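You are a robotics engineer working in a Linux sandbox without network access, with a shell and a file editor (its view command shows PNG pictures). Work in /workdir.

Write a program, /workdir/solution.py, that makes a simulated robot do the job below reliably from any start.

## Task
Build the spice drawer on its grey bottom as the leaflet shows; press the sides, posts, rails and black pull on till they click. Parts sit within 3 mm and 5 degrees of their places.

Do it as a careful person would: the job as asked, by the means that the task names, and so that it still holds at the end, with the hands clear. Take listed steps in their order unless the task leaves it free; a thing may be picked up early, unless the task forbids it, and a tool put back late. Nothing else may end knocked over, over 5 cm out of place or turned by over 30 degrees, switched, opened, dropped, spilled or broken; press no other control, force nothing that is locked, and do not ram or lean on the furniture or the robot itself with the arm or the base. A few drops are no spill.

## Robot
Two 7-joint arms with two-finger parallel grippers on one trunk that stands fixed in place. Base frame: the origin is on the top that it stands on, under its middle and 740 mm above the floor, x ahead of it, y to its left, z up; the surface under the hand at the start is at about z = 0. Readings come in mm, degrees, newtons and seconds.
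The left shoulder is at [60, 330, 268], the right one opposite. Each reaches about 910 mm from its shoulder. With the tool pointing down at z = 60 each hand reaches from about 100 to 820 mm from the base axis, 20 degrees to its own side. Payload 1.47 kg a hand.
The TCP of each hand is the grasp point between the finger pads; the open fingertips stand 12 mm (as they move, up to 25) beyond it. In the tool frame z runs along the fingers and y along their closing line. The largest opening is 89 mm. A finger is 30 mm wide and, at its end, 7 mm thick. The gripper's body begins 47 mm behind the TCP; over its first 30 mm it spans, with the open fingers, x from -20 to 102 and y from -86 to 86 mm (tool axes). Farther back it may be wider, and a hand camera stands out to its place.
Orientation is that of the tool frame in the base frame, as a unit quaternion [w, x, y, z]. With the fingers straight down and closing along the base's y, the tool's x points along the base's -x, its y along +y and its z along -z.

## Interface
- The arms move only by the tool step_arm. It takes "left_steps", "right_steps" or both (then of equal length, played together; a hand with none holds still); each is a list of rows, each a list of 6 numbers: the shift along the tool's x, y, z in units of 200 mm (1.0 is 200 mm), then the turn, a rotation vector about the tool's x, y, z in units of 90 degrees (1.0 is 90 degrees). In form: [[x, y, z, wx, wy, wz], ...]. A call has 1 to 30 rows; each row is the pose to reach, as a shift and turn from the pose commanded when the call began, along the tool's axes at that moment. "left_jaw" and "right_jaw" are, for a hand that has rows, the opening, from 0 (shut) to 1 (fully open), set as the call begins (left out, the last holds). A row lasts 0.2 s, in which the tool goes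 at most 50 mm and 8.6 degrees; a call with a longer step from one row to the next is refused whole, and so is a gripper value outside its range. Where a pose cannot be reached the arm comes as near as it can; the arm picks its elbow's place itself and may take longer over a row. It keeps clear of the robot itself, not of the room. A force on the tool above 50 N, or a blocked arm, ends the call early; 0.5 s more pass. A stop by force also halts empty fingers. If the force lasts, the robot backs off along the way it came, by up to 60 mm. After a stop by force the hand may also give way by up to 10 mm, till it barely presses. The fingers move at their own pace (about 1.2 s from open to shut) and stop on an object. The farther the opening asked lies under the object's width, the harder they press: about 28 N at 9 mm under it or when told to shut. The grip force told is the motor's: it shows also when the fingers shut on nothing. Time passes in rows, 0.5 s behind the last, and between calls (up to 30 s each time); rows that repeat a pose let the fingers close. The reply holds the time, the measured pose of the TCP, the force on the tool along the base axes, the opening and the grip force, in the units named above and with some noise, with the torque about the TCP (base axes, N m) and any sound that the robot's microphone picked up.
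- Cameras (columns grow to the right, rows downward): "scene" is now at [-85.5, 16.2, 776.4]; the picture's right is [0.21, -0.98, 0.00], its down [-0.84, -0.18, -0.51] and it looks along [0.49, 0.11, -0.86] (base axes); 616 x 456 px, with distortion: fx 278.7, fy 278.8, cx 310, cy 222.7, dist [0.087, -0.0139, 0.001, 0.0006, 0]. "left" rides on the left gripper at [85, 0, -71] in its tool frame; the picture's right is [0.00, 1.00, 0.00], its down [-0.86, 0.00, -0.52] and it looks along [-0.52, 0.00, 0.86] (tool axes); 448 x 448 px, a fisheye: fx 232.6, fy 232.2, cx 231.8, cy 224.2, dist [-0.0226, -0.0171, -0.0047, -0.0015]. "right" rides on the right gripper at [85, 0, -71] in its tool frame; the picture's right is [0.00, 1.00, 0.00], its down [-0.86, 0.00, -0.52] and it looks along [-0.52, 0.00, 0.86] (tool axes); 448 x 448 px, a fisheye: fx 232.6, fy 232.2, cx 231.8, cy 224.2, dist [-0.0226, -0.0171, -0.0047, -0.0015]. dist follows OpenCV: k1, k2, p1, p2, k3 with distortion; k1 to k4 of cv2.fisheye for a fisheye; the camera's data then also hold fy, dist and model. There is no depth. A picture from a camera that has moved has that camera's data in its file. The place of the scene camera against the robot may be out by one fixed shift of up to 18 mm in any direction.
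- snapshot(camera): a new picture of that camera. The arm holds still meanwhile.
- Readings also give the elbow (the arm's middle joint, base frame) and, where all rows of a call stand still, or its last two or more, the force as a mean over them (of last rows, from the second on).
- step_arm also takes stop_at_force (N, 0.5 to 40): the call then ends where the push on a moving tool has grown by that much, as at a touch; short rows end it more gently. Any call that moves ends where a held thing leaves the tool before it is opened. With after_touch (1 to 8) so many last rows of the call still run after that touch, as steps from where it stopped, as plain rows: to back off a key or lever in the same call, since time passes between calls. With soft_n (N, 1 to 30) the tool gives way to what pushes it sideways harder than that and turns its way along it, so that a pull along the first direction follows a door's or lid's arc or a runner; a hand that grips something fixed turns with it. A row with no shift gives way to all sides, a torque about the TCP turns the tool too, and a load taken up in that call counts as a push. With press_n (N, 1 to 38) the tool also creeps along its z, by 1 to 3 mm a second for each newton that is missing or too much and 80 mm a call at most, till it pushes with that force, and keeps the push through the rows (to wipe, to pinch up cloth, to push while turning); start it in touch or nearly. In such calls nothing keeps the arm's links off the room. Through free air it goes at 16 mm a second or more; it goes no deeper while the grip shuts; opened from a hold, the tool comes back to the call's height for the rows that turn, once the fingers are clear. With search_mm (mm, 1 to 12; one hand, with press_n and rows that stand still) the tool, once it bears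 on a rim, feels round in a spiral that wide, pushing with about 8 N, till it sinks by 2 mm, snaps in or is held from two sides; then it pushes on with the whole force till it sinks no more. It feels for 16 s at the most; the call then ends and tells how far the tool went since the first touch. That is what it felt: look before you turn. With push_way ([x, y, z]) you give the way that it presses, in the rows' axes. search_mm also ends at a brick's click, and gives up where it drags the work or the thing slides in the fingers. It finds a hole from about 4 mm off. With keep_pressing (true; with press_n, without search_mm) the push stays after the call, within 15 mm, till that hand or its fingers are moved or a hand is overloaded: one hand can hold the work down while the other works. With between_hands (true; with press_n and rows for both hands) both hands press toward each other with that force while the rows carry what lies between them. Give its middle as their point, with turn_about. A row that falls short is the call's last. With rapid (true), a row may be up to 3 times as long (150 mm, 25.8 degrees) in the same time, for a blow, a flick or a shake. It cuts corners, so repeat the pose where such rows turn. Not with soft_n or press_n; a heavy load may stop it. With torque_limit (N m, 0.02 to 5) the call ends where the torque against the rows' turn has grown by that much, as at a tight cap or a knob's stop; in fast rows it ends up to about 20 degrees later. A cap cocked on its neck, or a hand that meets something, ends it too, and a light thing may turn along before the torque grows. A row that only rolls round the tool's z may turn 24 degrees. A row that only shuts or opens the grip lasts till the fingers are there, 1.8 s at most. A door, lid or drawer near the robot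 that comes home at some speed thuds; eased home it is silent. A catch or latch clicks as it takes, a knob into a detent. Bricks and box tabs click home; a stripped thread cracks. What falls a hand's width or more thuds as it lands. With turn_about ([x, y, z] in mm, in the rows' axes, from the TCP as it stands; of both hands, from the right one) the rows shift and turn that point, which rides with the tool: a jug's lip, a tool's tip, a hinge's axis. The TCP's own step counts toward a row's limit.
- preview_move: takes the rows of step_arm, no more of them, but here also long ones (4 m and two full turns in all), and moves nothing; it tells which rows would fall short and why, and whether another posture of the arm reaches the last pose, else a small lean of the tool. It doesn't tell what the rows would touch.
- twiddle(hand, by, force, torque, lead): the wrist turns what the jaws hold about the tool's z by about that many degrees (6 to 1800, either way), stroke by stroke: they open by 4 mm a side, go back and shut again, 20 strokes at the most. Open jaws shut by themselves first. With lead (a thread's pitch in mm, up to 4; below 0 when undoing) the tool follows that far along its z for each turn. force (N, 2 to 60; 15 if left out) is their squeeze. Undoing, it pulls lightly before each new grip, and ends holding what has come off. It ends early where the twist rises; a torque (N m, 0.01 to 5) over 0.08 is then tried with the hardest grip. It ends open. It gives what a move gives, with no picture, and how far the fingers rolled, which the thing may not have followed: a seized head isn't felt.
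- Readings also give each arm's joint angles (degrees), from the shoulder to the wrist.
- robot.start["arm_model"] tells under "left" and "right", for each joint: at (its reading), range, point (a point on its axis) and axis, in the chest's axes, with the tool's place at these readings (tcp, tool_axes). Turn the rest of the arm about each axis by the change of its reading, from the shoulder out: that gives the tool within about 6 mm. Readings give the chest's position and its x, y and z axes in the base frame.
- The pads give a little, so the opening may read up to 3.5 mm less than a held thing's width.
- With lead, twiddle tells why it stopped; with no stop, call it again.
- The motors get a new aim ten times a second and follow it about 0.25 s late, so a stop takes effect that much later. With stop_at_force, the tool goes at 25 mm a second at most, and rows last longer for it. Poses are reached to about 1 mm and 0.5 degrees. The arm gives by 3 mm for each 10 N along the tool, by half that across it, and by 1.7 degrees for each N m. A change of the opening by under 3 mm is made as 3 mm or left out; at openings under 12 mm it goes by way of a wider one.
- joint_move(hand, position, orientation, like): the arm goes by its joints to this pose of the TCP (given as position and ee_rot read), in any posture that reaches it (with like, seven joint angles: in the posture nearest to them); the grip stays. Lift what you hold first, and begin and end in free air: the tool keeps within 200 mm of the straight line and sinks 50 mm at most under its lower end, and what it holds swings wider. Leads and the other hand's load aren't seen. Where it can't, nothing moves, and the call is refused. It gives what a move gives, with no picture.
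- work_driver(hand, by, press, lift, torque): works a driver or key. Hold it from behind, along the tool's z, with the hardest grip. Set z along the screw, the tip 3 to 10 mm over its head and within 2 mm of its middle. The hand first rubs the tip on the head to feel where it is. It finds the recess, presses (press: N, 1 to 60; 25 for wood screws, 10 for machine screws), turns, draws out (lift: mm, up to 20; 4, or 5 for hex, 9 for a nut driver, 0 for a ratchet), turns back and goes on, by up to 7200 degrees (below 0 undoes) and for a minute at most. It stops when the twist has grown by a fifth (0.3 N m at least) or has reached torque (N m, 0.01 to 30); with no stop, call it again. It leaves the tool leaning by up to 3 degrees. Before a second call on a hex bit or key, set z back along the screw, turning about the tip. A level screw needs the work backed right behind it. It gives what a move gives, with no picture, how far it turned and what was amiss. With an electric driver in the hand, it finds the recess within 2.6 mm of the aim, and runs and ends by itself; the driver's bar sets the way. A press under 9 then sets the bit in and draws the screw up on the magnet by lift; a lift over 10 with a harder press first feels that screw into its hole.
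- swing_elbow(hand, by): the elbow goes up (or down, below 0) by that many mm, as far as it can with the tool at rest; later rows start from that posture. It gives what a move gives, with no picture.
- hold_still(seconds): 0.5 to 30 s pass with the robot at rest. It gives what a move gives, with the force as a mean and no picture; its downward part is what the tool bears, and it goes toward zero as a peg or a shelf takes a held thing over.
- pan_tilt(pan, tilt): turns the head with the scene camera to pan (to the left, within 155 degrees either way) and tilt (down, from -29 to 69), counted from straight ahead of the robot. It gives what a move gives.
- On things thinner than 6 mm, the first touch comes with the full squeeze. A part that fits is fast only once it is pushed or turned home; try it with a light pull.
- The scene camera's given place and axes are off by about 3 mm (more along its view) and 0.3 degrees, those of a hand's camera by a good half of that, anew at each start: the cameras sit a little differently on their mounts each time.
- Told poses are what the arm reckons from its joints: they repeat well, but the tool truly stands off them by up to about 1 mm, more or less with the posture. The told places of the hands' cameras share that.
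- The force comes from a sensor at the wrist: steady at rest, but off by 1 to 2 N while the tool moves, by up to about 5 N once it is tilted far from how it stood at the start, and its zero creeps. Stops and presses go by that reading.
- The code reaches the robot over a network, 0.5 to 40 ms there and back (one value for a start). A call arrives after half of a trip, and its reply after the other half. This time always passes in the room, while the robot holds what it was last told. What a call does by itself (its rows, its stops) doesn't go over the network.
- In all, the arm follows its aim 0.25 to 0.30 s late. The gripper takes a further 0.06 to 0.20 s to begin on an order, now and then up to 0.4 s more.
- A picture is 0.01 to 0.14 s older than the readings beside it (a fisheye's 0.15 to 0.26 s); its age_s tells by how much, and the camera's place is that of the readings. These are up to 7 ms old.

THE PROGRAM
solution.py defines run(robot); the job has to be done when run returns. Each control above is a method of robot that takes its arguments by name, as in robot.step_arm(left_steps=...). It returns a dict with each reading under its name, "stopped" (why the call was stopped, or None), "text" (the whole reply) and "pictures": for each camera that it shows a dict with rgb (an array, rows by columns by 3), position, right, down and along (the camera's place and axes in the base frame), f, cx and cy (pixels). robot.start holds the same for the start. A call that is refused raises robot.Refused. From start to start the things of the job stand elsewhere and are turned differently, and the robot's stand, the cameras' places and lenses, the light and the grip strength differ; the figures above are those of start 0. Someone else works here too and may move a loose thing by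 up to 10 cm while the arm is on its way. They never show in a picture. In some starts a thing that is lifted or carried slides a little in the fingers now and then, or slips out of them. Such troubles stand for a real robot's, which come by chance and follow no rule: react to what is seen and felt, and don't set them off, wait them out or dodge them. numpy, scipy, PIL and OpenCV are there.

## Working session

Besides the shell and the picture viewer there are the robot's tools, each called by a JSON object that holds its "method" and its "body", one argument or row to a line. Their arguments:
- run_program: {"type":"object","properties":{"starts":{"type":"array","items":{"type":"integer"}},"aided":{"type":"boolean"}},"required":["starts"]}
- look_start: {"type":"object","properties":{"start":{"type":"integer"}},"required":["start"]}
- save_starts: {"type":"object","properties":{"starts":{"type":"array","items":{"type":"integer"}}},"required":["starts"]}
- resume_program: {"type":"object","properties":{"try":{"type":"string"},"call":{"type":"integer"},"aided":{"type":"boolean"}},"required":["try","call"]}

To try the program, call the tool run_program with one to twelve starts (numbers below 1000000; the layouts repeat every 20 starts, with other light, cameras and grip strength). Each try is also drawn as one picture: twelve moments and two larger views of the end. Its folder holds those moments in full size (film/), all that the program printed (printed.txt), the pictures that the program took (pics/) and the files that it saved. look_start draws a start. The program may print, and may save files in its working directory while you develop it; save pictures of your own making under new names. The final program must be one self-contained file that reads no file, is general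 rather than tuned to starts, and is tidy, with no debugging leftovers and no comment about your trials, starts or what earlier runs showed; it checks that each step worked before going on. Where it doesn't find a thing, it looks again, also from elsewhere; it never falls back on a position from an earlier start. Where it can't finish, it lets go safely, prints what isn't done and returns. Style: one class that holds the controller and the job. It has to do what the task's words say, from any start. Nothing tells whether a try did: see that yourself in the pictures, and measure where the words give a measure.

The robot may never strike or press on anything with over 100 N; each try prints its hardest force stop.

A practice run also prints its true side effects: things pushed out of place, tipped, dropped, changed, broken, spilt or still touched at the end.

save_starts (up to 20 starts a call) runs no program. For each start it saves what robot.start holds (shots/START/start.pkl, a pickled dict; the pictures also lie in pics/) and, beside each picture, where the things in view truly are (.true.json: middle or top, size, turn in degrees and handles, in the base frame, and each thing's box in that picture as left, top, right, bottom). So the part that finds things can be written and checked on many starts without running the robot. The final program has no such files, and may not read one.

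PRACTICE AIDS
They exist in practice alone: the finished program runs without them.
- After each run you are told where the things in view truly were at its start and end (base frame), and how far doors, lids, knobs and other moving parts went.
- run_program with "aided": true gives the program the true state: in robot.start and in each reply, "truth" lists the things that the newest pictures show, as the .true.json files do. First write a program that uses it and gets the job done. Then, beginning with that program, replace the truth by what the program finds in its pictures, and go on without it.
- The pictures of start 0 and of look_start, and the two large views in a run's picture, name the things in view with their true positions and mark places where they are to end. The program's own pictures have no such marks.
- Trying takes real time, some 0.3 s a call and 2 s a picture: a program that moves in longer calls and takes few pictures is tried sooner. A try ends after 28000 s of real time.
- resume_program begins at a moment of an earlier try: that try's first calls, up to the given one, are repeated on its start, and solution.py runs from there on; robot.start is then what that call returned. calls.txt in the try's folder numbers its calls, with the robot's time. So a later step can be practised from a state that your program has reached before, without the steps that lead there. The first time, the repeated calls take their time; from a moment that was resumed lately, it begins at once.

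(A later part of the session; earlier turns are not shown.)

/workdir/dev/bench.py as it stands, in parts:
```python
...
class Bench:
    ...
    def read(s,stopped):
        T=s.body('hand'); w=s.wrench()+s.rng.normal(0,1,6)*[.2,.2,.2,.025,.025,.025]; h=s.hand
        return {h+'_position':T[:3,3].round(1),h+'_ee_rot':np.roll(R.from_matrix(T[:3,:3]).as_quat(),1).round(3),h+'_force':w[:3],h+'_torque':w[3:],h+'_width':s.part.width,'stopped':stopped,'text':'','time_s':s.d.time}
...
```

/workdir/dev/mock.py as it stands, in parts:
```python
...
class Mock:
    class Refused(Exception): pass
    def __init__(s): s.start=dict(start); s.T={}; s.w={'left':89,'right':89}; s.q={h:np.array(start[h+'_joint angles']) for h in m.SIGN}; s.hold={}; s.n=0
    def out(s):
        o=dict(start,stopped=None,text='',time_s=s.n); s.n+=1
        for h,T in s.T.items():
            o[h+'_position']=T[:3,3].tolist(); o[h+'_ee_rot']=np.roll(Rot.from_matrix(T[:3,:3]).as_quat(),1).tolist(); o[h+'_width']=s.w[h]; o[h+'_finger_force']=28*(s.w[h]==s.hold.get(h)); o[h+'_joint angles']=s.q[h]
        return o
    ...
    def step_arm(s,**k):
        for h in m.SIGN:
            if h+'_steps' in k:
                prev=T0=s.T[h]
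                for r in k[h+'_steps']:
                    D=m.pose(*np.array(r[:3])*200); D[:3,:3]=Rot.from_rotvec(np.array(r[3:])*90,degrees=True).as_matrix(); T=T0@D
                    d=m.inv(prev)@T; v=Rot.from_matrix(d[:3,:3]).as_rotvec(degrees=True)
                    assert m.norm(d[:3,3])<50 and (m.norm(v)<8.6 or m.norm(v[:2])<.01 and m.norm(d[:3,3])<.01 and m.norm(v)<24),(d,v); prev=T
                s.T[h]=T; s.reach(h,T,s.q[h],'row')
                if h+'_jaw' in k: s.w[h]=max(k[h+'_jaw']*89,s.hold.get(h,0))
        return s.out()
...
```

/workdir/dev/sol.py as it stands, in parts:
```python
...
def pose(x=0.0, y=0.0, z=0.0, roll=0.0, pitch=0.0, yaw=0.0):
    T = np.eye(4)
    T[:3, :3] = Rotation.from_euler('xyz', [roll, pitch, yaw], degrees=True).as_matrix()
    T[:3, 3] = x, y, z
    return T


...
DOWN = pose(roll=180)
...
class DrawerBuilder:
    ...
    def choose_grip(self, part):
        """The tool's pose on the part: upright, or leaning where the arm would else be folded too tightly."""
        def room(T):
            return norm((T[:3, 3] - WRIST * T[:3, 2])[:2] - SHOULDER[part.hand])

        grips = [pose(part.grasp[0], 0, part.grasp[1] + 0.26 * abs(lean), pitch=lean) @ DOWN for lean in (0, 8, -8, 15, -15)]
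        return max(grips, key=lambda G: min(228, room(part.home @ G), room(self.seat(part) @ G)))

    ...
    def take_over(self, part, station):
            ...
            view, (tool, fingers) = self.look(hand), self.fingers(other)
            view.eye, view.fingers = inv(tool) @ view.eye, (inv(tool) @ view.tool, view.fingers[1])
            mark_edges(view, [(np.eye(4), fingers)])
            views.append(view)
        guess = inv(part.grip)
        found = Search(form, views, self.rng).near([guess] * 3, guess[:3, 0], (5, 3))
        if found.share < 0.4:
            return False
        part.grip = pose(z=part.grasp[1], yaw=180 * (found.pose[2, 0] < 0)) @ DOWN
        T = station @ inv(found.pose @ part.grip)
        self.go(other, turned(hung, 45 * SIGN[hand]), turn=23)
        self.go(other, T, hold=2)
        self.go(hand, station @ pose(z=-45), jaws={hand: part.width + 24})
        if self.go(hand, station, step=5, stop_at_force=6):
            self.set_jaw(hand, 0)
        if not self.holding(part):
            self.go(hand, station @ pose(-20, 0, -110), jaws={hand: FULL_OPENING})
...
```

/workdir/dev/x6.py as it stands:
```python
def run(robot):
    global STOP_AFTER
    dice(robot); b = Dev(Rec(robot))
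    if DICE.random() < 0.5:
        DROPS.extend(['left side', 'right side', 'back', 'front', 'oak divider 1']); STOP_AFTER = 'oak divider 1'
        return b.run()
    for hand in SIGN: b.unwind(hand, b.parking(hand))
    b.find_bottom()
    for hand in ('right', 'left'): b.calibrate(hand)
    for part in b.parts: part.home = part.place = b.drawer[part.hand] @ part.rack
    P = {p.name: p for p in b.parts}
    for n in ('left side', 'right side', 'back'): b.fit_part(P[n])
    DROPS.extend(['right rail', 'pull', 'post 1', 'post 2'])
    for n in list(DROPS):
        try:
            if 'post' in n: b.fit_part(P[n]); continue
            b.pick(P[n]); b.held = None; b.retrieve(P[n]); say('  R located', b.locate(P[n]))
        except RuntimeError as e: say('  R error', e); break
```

```bash
cd /workdir/dev; sed -i "s/28\*(s.w\[h\]==s.hold.get(h))/28*(s.j.get(h)==0 and s.w[h]>0)/; s/s.hold={};/s.hold={}; s.j={};/; s/if h+'_jaw' in k: s.w/if h+'_jaw' in k: s.j[h]=k[h+'_jaw']; s.w/" mock.py; python mock.py 2>&1 | grep -v "jm unwind <module>" | cut -c1-170; grep -n "^class \|^def " sol.py | tr '\n' ' ' | sed 's/([^)]*)//g'
```

```text
left side
  grasp [279. 322.  42. 180.   5.  10.] 5.879592006369471 56.0 72.87718747622614 18.854751388866724 5.290672039491557
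    jm hang rerack left [380.   0. 300.  -0.  85. -90.] [ 16.  -7.  -0. 150. 106.  85.  36.] 
    jm unwind hang right [380.  -8. 453. 180.   0.   0.] [ 45.   1.  -0.  79.   0. 101.  45.] 
    jm unwind take_over right [ 340. -420.  280.  180.    0.    0.] [-18. -37.  -0. 141.   0.  76. -18.] 
    jm unwind rerack left [380.  60. 330. 180.   0.   0.] [ 40. -12.  -0. 113.   0.  79.  40.] 
    jm unwind rerack left [305. 260. 300. 180.   0.   0.] [ 16. -45.   0. 142.  -0.  83.  16.] 
    jm unwind rerack left [340. 450. 280. 180.   0.   0.] [-23. -34.   0. 139.  -0.  75. -23.] 
False 62
back
  grasp [ 324. -303.   37.  180.    0.  -10.] 2.285379062297419 56.0 73.25072221071338 21.83895434808966 0.0
    jm hang rerack right [380.   0. 300. -90.  90.   0.] [ 17. -10.  -0. 149. 103.  79.  40.] 
    jm unwind hang left [380.   4. 480. 180.   0.   0.] [ 46.   4.   0.  70.   0. 106.  46.] 
    jm unwind take_over left [340. 450. 280. 180.   0.   0.] [-23. -34.   0. 139.  -0.  75. -23.] 
    jm unwind rerack right [380. -60. 330. 180.   0.   0.] [ 40. -12.  -0. 113.   0.  79.  40.] 
    jm unwind rerack right [ 305. -282.  300.  180.    0.  180.] [  11.  -46.   -0.  143.    0.   84. -169.] 
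    jm unwind rerack right [ 340. -420.  280.  180.    0.    0.] [-18. -37.  -0. 141.   0.  76. -18.] 
False 63
post 1
  grasp [ 372. -225.   41.  153.   -0.   40.] 38.21146559764719 10.0 22.548605169649207 5.364326400322489 0.0
    jm hang rerack right [380.   0. 300. -90.  90.   0.] [ 17. -10.  -0. 149. 103.  79.  40.] 
    jm unwind hang left [380.  24. 392. 180.   0.   0.] [44. -6. -0. 96.  0. 90. 44.] 
    jm unwind rerack right [ 340. -420.  280.  180.    0.    0.] [-18. -37.  -0. 141.   0.  76. -18.] 
    jm unwind rerack left [340. 450. 280. 180.   0.   0.] [-23. -34.   0. 139.  -0.  75. -23.] 
False 48
pull
  grasp [ 185. -229.   40.  180.   20.  -10.] 21.31487737825669 38.0 44.619676949310985 10.739705143157956 20.472746614901972
    jm hang rerack right [380.   0. 300.   0.  70.  90.] [ 14.   6.   0. 149. 112. 102.  25.] 
    jm unwind hang left [380.  18. 405. 180.   0. -90.] [ 44.  -4.  -0.  92.   0.  92. -46.] 
    jm unwind take_over left [340. 450. 280. 180.   0.   0.] [-23. -34.   0. 139.  -0.  75. -23.] 
    jm unwind rerack right [380. -60. 330. 180.   0.   0.] [ 40. -12.  -0. 113.   0.  79.  40.] 
    jm unwind rerack right [ 235. -333.  300.  180.    0.    0.] [ -1. -63.  -0. 149.   0.  94.  -1.] 
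    row go sound right [ 235. -329.   61.  180.    0.    0.] [  53. -113.  -80.  178.  -80.  114.   51.] UNREACHED 4
    row go sound right [ 235. -329.   58.  180.    0.    0.] [  53. -113.  -81.  178.  -81.  114.   51.] UNREACHED 4
    row go peck right [ 235. -333.   57.  180.    0.    0.] [  51. -113.  -82.  178.  -82.  114.   49.] UNREACHED 5
    row go press right [ 235. -333.   54.  180.    0.    0.] [  51. -113.  -83.  178.  -83.  114.   49.] UNREACHED 6
    row go press right [ 235. -333.   52.  180.    0.    0.] [  51. -113.  -84.  178.  -84.  114.   49.] UNREACHED 6
    row go press right [ 235. -333.   49.  180.    0.    0.] [  51. -113.  -85.  178.  -85.  114.   49.] UNREACHED 7
    row go press right [ 235. -333.   47.  180.    0.    0.] [  51. -113.  -85.  178.  -85.  114.   49.] UNREACHED 7
    row go press right [ 235. -333.   45.  180.    0.    0.] [  50. -113.  -86.  178.  -86.  114.   49.] UNREACHED 8
    row go put_back right [ 235. -333.   39.  180.    0.    0.] [  50. -113.  -89.  178.  -89.  114.   48.] UNREACHED 9
    row go set_jaw right [ 235. -333.   39.  180.    0.    0.] [  50. -113.  -89.  178.  -89.  114.   48.] UNREACHED 9
    jm unwind rerack right [ 340. -420.  280.  180.    0.    0.] [-18. -37.  -0. 141.   0.  76. -18.] 
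False 63
    jm unwind lay_down right [ 323. -190.  321.  180.    0.    0.] [ 28. -36.  -0. 133.   0.  82.  28.] 
20:def pose: 27:def figures: 32:def poses: 39:def moved: 43:def raised: 47:def at_height: 51:def turned: 56:def levelled: 60:def line: 72:def stroke: 80:def uprights: 84:def board, depth=0.0): 91:def block: 95:def ring: 100:def shape, rods=, bulk=None, mirror=1): 184:def leaflet: 220:def project: 229:def cast: 241:def in_sight: 249:def colours: 254:def sureness: 259:def edges_near: 273:def fit: 313:def sweep: 337:class Relief: 352:def mark_edges): 370:def lookalikes: 376:class Search: 466:def fingertips: 471:def plan_grasp: 511:class DrawerBuilder: 1231:def run: 
```

```bash
cd /workdir/dev; python - <<'E'
s=open('sol.py').read()
a="part.grip = pose(z=part.grasp[1], yaw=180 * (found.pose[2, 0] < 0)) @ DOWN"
assert a in s
s=s.replace(a,"part.grip = self.choose_grip(part) @ pose(yaw=180 * (found.pose[2, 0] < 0))")
open('sol.py','w').write(s)
E
python mock.py 2>&1 | grep -v "jm unwind" | cut -c1-170; cd ..; cat dev/sol.py dev/rec.py dev/x6.py > solution.py
```

```text
left side
  grasp [279. 322.  42. 180.   5.  10.] 5.879592006369471 56.0 72.87718747622614 18.854751388866724 5.290672039491557
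    jm hang rerack left [380.   0. 300.  -0.  85. -90.] [ 16.  -7.  -0. 150. 106.  85.  36.] 
False 62
back
  grasp [ 324. -303.   37.  180.    0.  -10.] 2.285379062297419 56.0 73.25072221071338 21.83895434808966 0.0
    jm hang rerack right [380.   0. 300. -90.  90.   0.] [ 17. -10.  -0. 149. 103.  79.  40.] 
False 63
post 1
  grasp [ 372. -225.   41.  153.   -0.   40.] 38.21146559764719 10.0 22.548605169649207 5.364326400322489 0.0
    jm hang rerack right [380.   0. 300. -90.  90.   0.] [ 17. -10.  -0. 149. 103.  79.  40.] 
False 48
pull
  grasp [ 185. -229.   40.  180.   20.  -10.] 21.31487737825669 38.0 44.619676949310985 10.739705143157956 20.472746614901972
    jm hang rerack right [380.   0. 300.   0.  70.  90.] [ 14.   6.   0. 149. 112. 102.  25.] 
False 63
```

{"method": "run_program", "body": {
  "starts": [130,131,132,133,134,135,137,139],
  "aided": true
}}

```text
start 130: the program ran to its end; ended at 894 s after 452 calls; force stops 0; side effects: none; picture: runs/033_start130/film.png
truly, at the start (base frame, mm): drawer back middle [355.0, -232.0, 43.0], turned 0.0 degrees; oak drawer front middle [355.0, 549.0, 71.0], turned 180.0 degrees; oak divider middle [355.0, 352.0, 38.0], turned 0.0 degrees; oak divider middle [355.0, 392.0, 38.0], turned 0.0 degrees; oak divider middle [355.0, 432.0, 38.0], turned 0.0 degrees; walnut divider middle [355.0, -112.0, 38.0], turned 0.0 degrees; walnut divider middle [355.0, -152.0, 38.0], turned 0.0 degrees; walnut divider middle [355.0, -192.0, 38.0], turned 0.0 degrees; left drawer side middle [355.0, 310.0, 50.0], turned -90.0 degrees; right drawer side middle [355.0, -70.0, 50.0], turned -90.0 degrees; rail post middle [445.0, 485.0, 39.0], turned -90.0 degrees; rail post middle [490.0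, 485.0, 39.0], turned -90.0 degrees; rail post middle [405.0, -285.0, 39.0], turned -90.0 degrees; rail post middle [460.0, -285.0, 39.0], turned -90.0 degrees; gallery rail middle [305.0, 483.0, 34.0], turned -90.0 degrees; gallery rail middle [305.0, -332.0, 34.0], turned -90.0 degrees
truly, at the end (base frame, mm): drawer back middle [491.0, 120.0, 59.0], turned -90.0 degrees; oak drawer front middle [355.0, 549.0, 71.0], turned 180.0 degrees; oak divider middle [355.0, 352.0, 38.0], turned 0.0 degrees; oak divider middle [355.0, 392.0, 38.0], turned 0.0 degrees; oak divider middle [355.0, 432.0, 38.0], turned 0.0 degrees; walnut divider middle [355.0, -112.0, 38.0], turned 0.0 degrees; walnut divider middle [355.0, -152.0, 38.0], turned 0.0 degrees; walnut divider middle [355.0, -192.0, 38.0], turned 0.0 degrees; left drawer side middle [373.0, 244.0, 54.0], turned -90.0 degrees; right drawer side middle [373.0, -4.0, 54.0], turned -90.0 degrees; rail post middle [445.0, 485.0, 39.0], turned -90.0 degrees; rail post middle [490.0, 485.0, 39.0], turned -90.0 degrees; rail post middle [405.0, -285.0, 39.0], turned -90.0 degrees; rail post middle [460.0, -285.0, 39.0], turned -90.0 degrees; gallery rail middle [305.0, 483.0, 34.0], turned -90.0 degrees; gallery rail middle [304.0, -333.0, 34.0], turned -90.0 degrees

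start 131: the program ran to its end; ended at 825 s after 452 calls; force stops 0; side effects: none; picture: runs/033_start131/film.png
truly, at the start (base frame, mm): drawer back middle [355.0, -282.0, 43.0], turned 0.0 degrees; oak drawer front middle [355.0, 499.0, 71.0], turned 180.0 degrees; oak divider middle [355.0, 302.0, 38.0], turned 0.0 degrees; oak divider middle [355.0, 342.0, 38.0], turned 0.0 degrees; oak divider middle [355.0, 382.0, 38.0], turned 0.0 degrees; walnut divider middle [355.0, -162.0, 38.0], turned 0.0 degrees; walnut divider middle [355.0, -202.0, 38.0], turned 0.0 degrees; walnut divider middle [355.0, -242.0, 38.0], turned 0.0 degrees; left drawer side middle [355.0, 260.0, 50.0], turned -90.0 degrees; right drawer side middle [355.0, -120.0, 50.0], turned -90.0 degrees; rail post middle [445.0, 435.0, 39.0], turned -90.0 degrees; rail post middle [490.0, 435.0, 39.0], turned -90.0 degrees; rail post middle [405.0, -335.0, 39.0], turned -90.0 degrees; rail post middle [460.0, -335.0, 39.0], turned -90.0 degrees; gallery rail middle [305.0, 433.0, 34.0], turned -90.0 degrees; gallery rail middle [305.0, -382.0, 34.0], turned -90.0 degrees
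truly, at the end (base frame, mm): drawer back middle [491.0, 70.0, 59.0], turned -90.0 degrees; oak drawer front middle [355.0, 499.0, 71.0], turned 180.0 degrees; oak divider middle [355.0, 302.0, 38.0], turned 0.0 degrees; oak divider middle [355.0, 342.0, 38.0], turned 0.0 degrees; oak divider middle [355.0, 382.0, 38.0], turned 0.0 degrees; walnut divider middle [355.0, -162.0, 38.0], turned 0.0 degrees; walnut divider middle [355.0, -202.0, 38.0], turned 0.0 degrees; walnut divider middle [355.0, -242.0, 38.0], turned 0.0 degrees; left drawer side middle [373.0, 194.0, 54.0], turned -90.0 degrees; right drawer side middle [373.0, -54.0, 54.0], turned -90.0 degrees; rail post middle [445.0, 435.0, 39.0], turned -90.0 degrees; rail post middle [490.0, 435.0, 39.0], turned -90.0 degrees; rail post middle [437.0, -275.0, 20.0], turned 8.0 degrees; rail post middle [460.0, -335.0, 39.0], turned -90.0 degrees; gallery rail middle [305.0, 433.0, 34.0], turned -90.0 degrees; gallery rail middle [306.0, -382.0, 34.0], turned -90.0 degrees

start 132: the program ran to its end; ended at 1039 s after 479 calls; force stops 2, the hardest at 53 N; side effects: none; picture: runs/033_start132/film.png
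truly, at the start (base frame, mm): drawer back middle [305.0, -132.0, 43.0], turned 0.0 degrees; oak drawer front middle [305.0, 649.0, 71.0], turned 180.0 degrees; oak divider middle [305.0, 452.0, 38.0], turned 0.0 degrees; oak divider middle [305.0, 492.0, 38.0], turned 0.0 degrees; oak divider middle [305.0, 532.0, 38.0], turned 0.0 degrees; walnut divider middle [305.0, -12.0, 38.0], turned 0.0 degrees; walnut divider middle [305.0, -52.0, 38.0], turned 0.0 degrees; walnut divider middle [305.0, -92.0, 38.0], turned 0.0 degrees; left drawer side middle [305.0, 410.0, 50.0], turned -90.0 degrees; right drawer side middle [305.0, 30.0, 50.0], turned -90.0 degrees; rail post middle [395.0, 585.0, 39.0], turned -90.0 degrees; rail post middle [440.0, 585.0, 39.0], turned -90.0 degrees; rail post middle [355.0, -185.0, 39.0], turned -90.0 degrees; rail post middle [410.0, -185.0, 39.0], turned -90.0 degrees; gallery rail middle [255.0, 583.0, 34.0], turned -90.0 degrees; gallery rail middle [255.0, -232.0, 34.0], turned -90.0 degrees
truly, at the end (base frame, mm): drawer back middle [441.0, 219.0, 59.0], turned -90.0 degrees; oak drawer front middle [289.0, 595.0, 57.0], turned 178.0 degrees; oak divider middle [305.0, 452.0, 38.0], turned 0.0 degrees; oak divider middle [305.0, 492.0, 38.0], turned 0.0 degrees; oak divider middle [305.0, 532.0, 38.0], turned 0.0 degrees; walnut divider middle [305.0, -12.0, 38.0], turned 0.0 degrees; walnut divider middle [305.0, -54.0, 38.0], turned 0.0 degrees; walnut divider middle [305.0, -92.0, 38.0], turned 0.0 degrees; left drawer side middle [323.0, 344.0, 54.0], turned -90.0 degrees; right drawer side middle [323.0, 96.0, 54.0], turned -90.0 degrees; rail post middle [355.0, -185.0, 39.0], turned -90.0 degrees; rail post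 middle [410.0, -185.0, 39.0], turned -90.0 degrees; gallery rail middle [255.0, -232.0, 34.0], turned -90.0 degrees; edge pull middle [235.0, -183.0, 32.0], turned 0.0 degrees
Stopped: row 1 steps farther than a row can; nothing moved.
Not done: front, oak divider 1, oak divider 2, oak divider 3, walnut divider 1, walnut divider 2, walnut divider 3, post 1, post 2, post 3, post 4, left rail, right rail, pull

start 133: the program ran to its end; ended at 608 s after 342 calls; force stops 0; side effects: none; picture: runs/033_start133/film.png
truly, at the start (base frame, mm): drawer back middle [305.0, -332.0, 43.0], turned 0.0 degrees; oak drawer front middle [305.0, 449.0, 71.0], turned -180.0 degrees; oak divider middle [305.0, 252.0, 38.0], turned 0.0 degrees; oak divider middle [305.0, 292.0, 38.0], turned 0.0 degrees; oak divider middle [305.0, 332.0, 38.0], turned 0.0 degrees; walnut divider middle [305.0, -212.0, 38.0], turned 0.0 degrees; walnut divider middle [305.0, -252.0, 38.0], turned 0.0 degrees; walnut divider middle [305.0, -292.0, 38.0], turned 0.0 degrees; left drawer side middle [305.0, 210.0, 50.0], turned -90.0 degrees; right drawer side middle [305.0, -170.0, 50.0], turned -90.0 degrees; rail post middle [395.0, 385.0, 39.0], turned -90.0 degrees; rail post middle [440.0, 385.0, 39.0], turned -90.0 degrees; rail post middle [355.0, -385.0, 39.0], turned -90.0 degrees; rail post middle [410.0, -385.0, 39.0], turned -90.0 degrees; gallery rail middle [255.0, 383.0, 34.0], turned -90.0 degrees; gallery rail middle [255.0, -432.0, 34.0], turned -90.0 degrees
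truly, at the end (base frame, mm): drawer back middle [441.0, 20.0, 59.0], turned -90.0 degrees; oak drawer front middle [305.0, 449.0, 71.0], turned -180.0 degrees; oak divider middle [305.0, 252.0, 38.0], turned 0.0 degrees; oak divider middle [305.0, 292.0, 38.0], turned 0.0 degrees; oak divider middle [305.0, 332.0, 38.0], turned 0.0 degrees; walnut divider middle [305.0, -213.0, 38.0], turned 0.0 degrees; walnut divider middle [305.0, -253.0, 38.0], turned 0.0 degrees; walnut divider middle [305.0, -292.0, 38.0], turned 0.0 degrees; left drawer side middle [323.0, 144.0, 54.0], turned -90.0 degrees; right drawer side middle [323.0, -104.0, 54.0], turned -90.0 degrees; rail post middle [395.0, 385.0, 39.0], turned -90.0 degrees; rail post middle [355.0, -385.0, 39.0], turned -90.0 degrees; rail post middle [410.0, -385.0, 39.0], turned -90.0 degrees; gallery rail middle [255.0, 383.0, 34.0], turned -90.0 degrees; gallery rail middle [256.0, -432.0, 34.0], turned -90.0 degrees; edge pull middle [210.0, -160.0, 31.0], turned -6.0 degrees

start 134: the program ran to its end; ended at 1369 s after 1246 calls; force stops 0; side effects: none; picture: runs/033_start134/film.png
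truly, at the start (base frame, mm): drawer back middle [305.0, -182.0, 43.0], turned 0.0 degrees; oak drawer front middle [305.0, 599.0, 71.0], turned 180.0 degrees; oak divider middle [305.0, 402.0, 38.0], turned 0.0 degrees; oak divider middle [305.0, 442.0, 38.0], turned 0.0 degrees; oak divider middle [305.0, 482.0, 38.0], turned 0.0 degrees; walnut divider middle [305.0, -62.0, 38.0], turned 0.0 degrees; walnut divider middle [305.0, -102.0, 38.0], turned 0.0 degrees; walnut divider middle [305.0, -142.0, 38.0], turned 0.0 degrees; left drawer side middle [305.0, 360.0, 50.0], turned -90.0 degrees; right drawer side middle [305.0, -20.0, 50.0], turned -90.0 degrees; rail post middle [395.0, 535.0, 39.0], turned -90.0 degrees; rail post middle [440.0, 535.0, 39.0], turned -90.0 degrees; rail post middle [355.0, -235.0, 39.0], turned -90.0 degrees; rail post middle [410.0, -235.0, 39.0], turned -90.0 degrees; gallery rail middle [255.0, 533.0, 34.0], turned -90.0 degrees; gallery rail middle [255.0, -282.0, 34.0], turned -90.0 degrees
truly, at the end (base frame, mm): drawer back middle [305.0, -182.0, 43.0], turned 0.0 degrees; oak drawer front middle [305.0, 599.0, 71.0], turned 180.0 degrees; oak divider middle [305.0, 402.0, 38.0], turned 0.0 degrees; oak divider middle [305.0, 442.0, 38.0], turned 0.0 degrees; oak divider middle [305.0, 482.0, 38.0], turned 0.0 degrees; walnut divider middle [320.0, 132.0, 34.0], turned -90.0 degrees; walnut divider middle [305.0, -102.0, 38.0], turned 0.0 degrees; walnut divider middle [305.0, -142.0, 38.0], turned 0.0 degrees; left drawer side middle [323.0, 294.0, 54.0], turned -90.0 degrees; right drawer side middle [305.0, -20.0, 50.0], turned -90.0 degrees; rail post middle [395.0, 535.0, 39.0], turned -90.0 degrees; rail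 post middle [440.0, 535.0, 39.0], turned -90.0 degrees; rail post middle [355.0, -235.0, 39.0], turned -90.0 degrees; rail post middle [410.0, -235.0, 39.0], turned -90.0 degrees; gallery rail middle [255.0, 533.0, 34.0], turned -90.0 degrees; gallery rail middle [255.0, -282.0, 34.0], turned -90.0 degrees
Stopped: the right side does not go in.
Not done: right side, back, front, oak divider 1, oak divider 2, oak divider 3, walnut divider 1, walnut divider 2, walnut divider 3, post 1, post 2, post 3, post 4, left rail, right rail, pull

start 135: the program ran to its end; ended at 478 s after 249 calls; force stops 0; side effects: none; picture: runs/033_start135/film.png
truly, at the start (base frame, mm): drawer back middle [305.0, -182.0, 43.0], turned 0.0 degrees; oak drawer front middle [305.0, 599.0, 71.0], turned 180.0 degrees; oak divider middle [305.0, 402.0, 38.0], turned 0.0 degrees; oak divider middle [305.0, 442.0, 38.0], turned 0.0 degrees; oak divider middle [305.0, 482.0, 38.0], turned 0.0 degrees; walnut divider middle [305.0, -62.0, 38.0], turned 0.0 degrees; walnut divider middle [305.0, -102.0, 38.0], turned 0.0 degrees; walnut divider middle [305.0, -142.0, 38.0], turned 0.0 degrees; left drawer side middle [305.0, 360.0, 50.0], turned -90.0 degrees; right drawer side middle [305.0, -20.0, 50.0], turned -90.0 degrees; rail post middle [395.0, 535.0, 39.0], turned -90.0 degrees; rail post middle [440.0, 535.0, 39.0], turned -90.0 degrees; rail post middle [355.0, -235.0, 39.0], turned -90.0 degrees; rail post middle [410.0, -235.0, 39.0], turned -90.0 degrees; gallery rail middle [255.0, 533.0, 34.0], turned -90.0 degrees; gallery rail middle [255.0, -282.0, 34.0], turned -90.0 degrees
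truly, at the end (base frame, mm): drawer back middle [441.0, 169.0, 59.0], turned -90.0 degrees; oak drawer front middle [305.0, 599.0, 71.0], turned 180.0 degrees; oak divider middle [305.0, 402.0, 38.0], turned 0.0 degrees; oak divider middle [305.0, 442.0, 38.0], turned 0.0 degrees; oak divider middle [305.0, 482.0, 38.0], turned 0.0 degrees; walnut divider middle [305.0, -62.0, 38.0], turned 0.0 degrees; walnut divider middle [305.0, -102.0, 38.0], turned 0.0 degrees; walnut divider middle [305.0, -142.0, 38.0], turned 0.0 degrees; left drawer side middle [323.0, 294.0, 54.0], turned -90.0 degrees; right drawer side middle [323.0, 46.0, 54.0], turned -90.0 degrees; rail post middle [395.0, 535.0, 39.0], turned -90.0 degrees; rail post middle [440.0, 535.0, 39.0], turned -90.0 degrees; rail post middle [355.0, -235.0, 39.0], turned -90.0 degrees; rail post middle [410.0, -235.0, 39.0], turned -90.0 degrees; gallery rail middle [255.0, 533.0, 34.0], turned -90.0 degrees; gallery rail middle [258.0, -259.0, 22.0], turned 90.0 degrees

start 137: the program ran to its end; ended at 774 s after 502 calls; force stops 0; side effects: none; picture: runs/033_start137/film.png
truly, at the start (base frame, mm): drawer back middle [305.0, -282.0, 43.0], turned 0.0 degrees; oak drawer front middle [305.0, 499.0, 71.0], turned 180.0 degrees; oak divider middle [305.0, 302.0, 38.0], turned 0.0 degrees; oak divider middle [305.0, 342.0, 38.0], turned 0.0 degrees; oak divider middle [305.0, 382.0, 38.0], turned 0.0 degrees; walnut divider middle [305.0, -162.0, 38.0], turned 0.0 degrees; walnut divider middle [305.0, -202.0, 38.0], turned 0.0 degrees; walnut divider middle [305.0, -242.0, 38.0], turned 0.0 degrees; left drawer side middle [305.0, 260.0, 50.0], turned -90.0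 degrees; right drawer side middle [305.0, -120.0, 50.0], turned -90.0 degrees; rail post middle [395.0, 435.0, 39.0], turned -90.0 degrees; rail post middle [440.0, 435.0, 39.0], turned -90.0 degrees; rail post middle [355.0, -335.0, 39.0], turned -90.0 degrees; rail post middle [410.0, -335.0, 39.0], turned -90.0 degrees; gallery rail middle [255.0, 433.0, 34.0], turned -90.0 degrees; gallery rail middle [255.0, -382.0, 34.0], turned -90.0 degrees
truly, at the end (base frame, mm): drawer back middle [441.0, 69.0, 59.0], turned -90.0 degrees; oak drawer front middle [305.0, 499.0, 71.0], turned 180.0 degrees; oak divider middle [305.0, 302.0, 38.0], turned 0.0 degrees; oak divider middle [305.0, 342.0, 38.0], turned 0.0 degrees; oak divider middle [305.0, 382.0, 38.0], turned 0.0 degrees; walnut divider middle [305.0, -162.0, 38.0], turned 0.0 degrees; walnut divider middle [305.0, -202.0, 38.0], turned 0.0 degrees; walnut divider middle [305.0, -242.0, 38.0], turned 0.0 degrees; left drawer side middle [323.0, 194.0, 54.0], turned -90.0 degrees; right drawer side middle [323.0, -55.0, 54.0], turned -90.0 degrees; rail post middle [395.0, 435.0, 39.0], turned -90.0 degrees; rail post middle [440.0, 435.0, 39.0], turned -90.0 degrees; rail post middle [238.0, -54.0, 99.0], turned 12.0 degrees; rail post middle [408.0, -55.0, 99.0], turned -166.0 degrees; gallery rail middle [255.0, 433.0, 34.0], turned -90.0 degrees; gallery rail middle [254.0, -382.0, 34.0], turned -90.0 degrees

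start 139: the program ran to its end; ended at 679 s after 414 calls; force stops 1, the hardest at 50 N; side effects: none; picture: runs/033_start139/film.png
truly, at the start (base frame, mm): drawer back middle [355.0, -332.0, 43.0], turned 0.0 degrees; oak drawer front middle [355.0, 449.0, 71.0], turned 180.0 degrees; oak divider middle [355.0, 252.0, 38.0], turned 0.0 degrees; oak divider middle [355.0, 292.0, 38.0], turned 0.0 degrees; oak divider middle [355.0, 332.0, 38.0], turned 0.0 degrees; walnut divider middle [355.0, -212.0, 38.0], turned 0.0 degrees; walnut divider middle [355.0, -252.0, 38.0], turned 0.0 degrees; walnut divider middle [355.0, -292.0, 38.0], turned 0.0 degrees; left drawer side middle [355.0, 210.0, 50.0], turned -90.0 degrees; right drawer side middle [355.0, -170.0, 50.0], turned -90.0 degrees; rail post middle [445.0, 385.0, 39.0], turned -90.0 degrees; rail post middle [490.0, 385.0, 39.0], turned -90.0 degrees; rail post middle [405.0, -385.0, 39.0], turned -90.0 degrees; rail post middle [460.0, -385.0, 39.0], turned -90.0 degrees; gallery rail middle [305.0, 383.0, 34.0], turned -90.0 degrees; gallery rail middle [305.0, -432.0, 34.0], turned -90.0 degrees
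truly, at the end (base frame, mm): drawer back middle [491.0, 20.0, 59.0], turned -90.0 degrees; oak drawer front middle [355.0, 449.0, 71.0], turned 180.0 degrees; oak divider middle [355.0, 252.0, 38.0], turned 0.0 degrees; oak divider middle [355.0, 292.0, 38.0], turned 0.0 degrees; oak divider middle [355.0, 332.0, 38.0], turned 0.0 degrees; walnut divider middle [355.0, -212.0, 38.0], turned 0.0 degrees; walnut divider middle [355.0, -252.0, 38.0], turned 0.0 degrees; walnut divider middle [355.0, -292.0, 38.0], turned 0.0 degrees; left drawer side middle [373.0, 144.0, 54.0], turned -90.0 degrees; right drawer side middle [373.0, -104.0, 54.0], turned -90.0 degrees; rail post middle [445.0, 385.0, 39.0], turned -90.0 degrees; rail post middle [490.0, 385.0, 39.0], turned -90.0 degrees; rail post middle [324.0, -138.0, 20.0], turned -105.0 degrees; gallery rail middle [305.0, 383.0, 34.0], turned -90.0 degrees; gallery rail middle [304.0, -433.0, 34.0], turned -90.0 degrees; edge pull middle [286.0, -383.0, 32.0], turned 0.0 degrees
```

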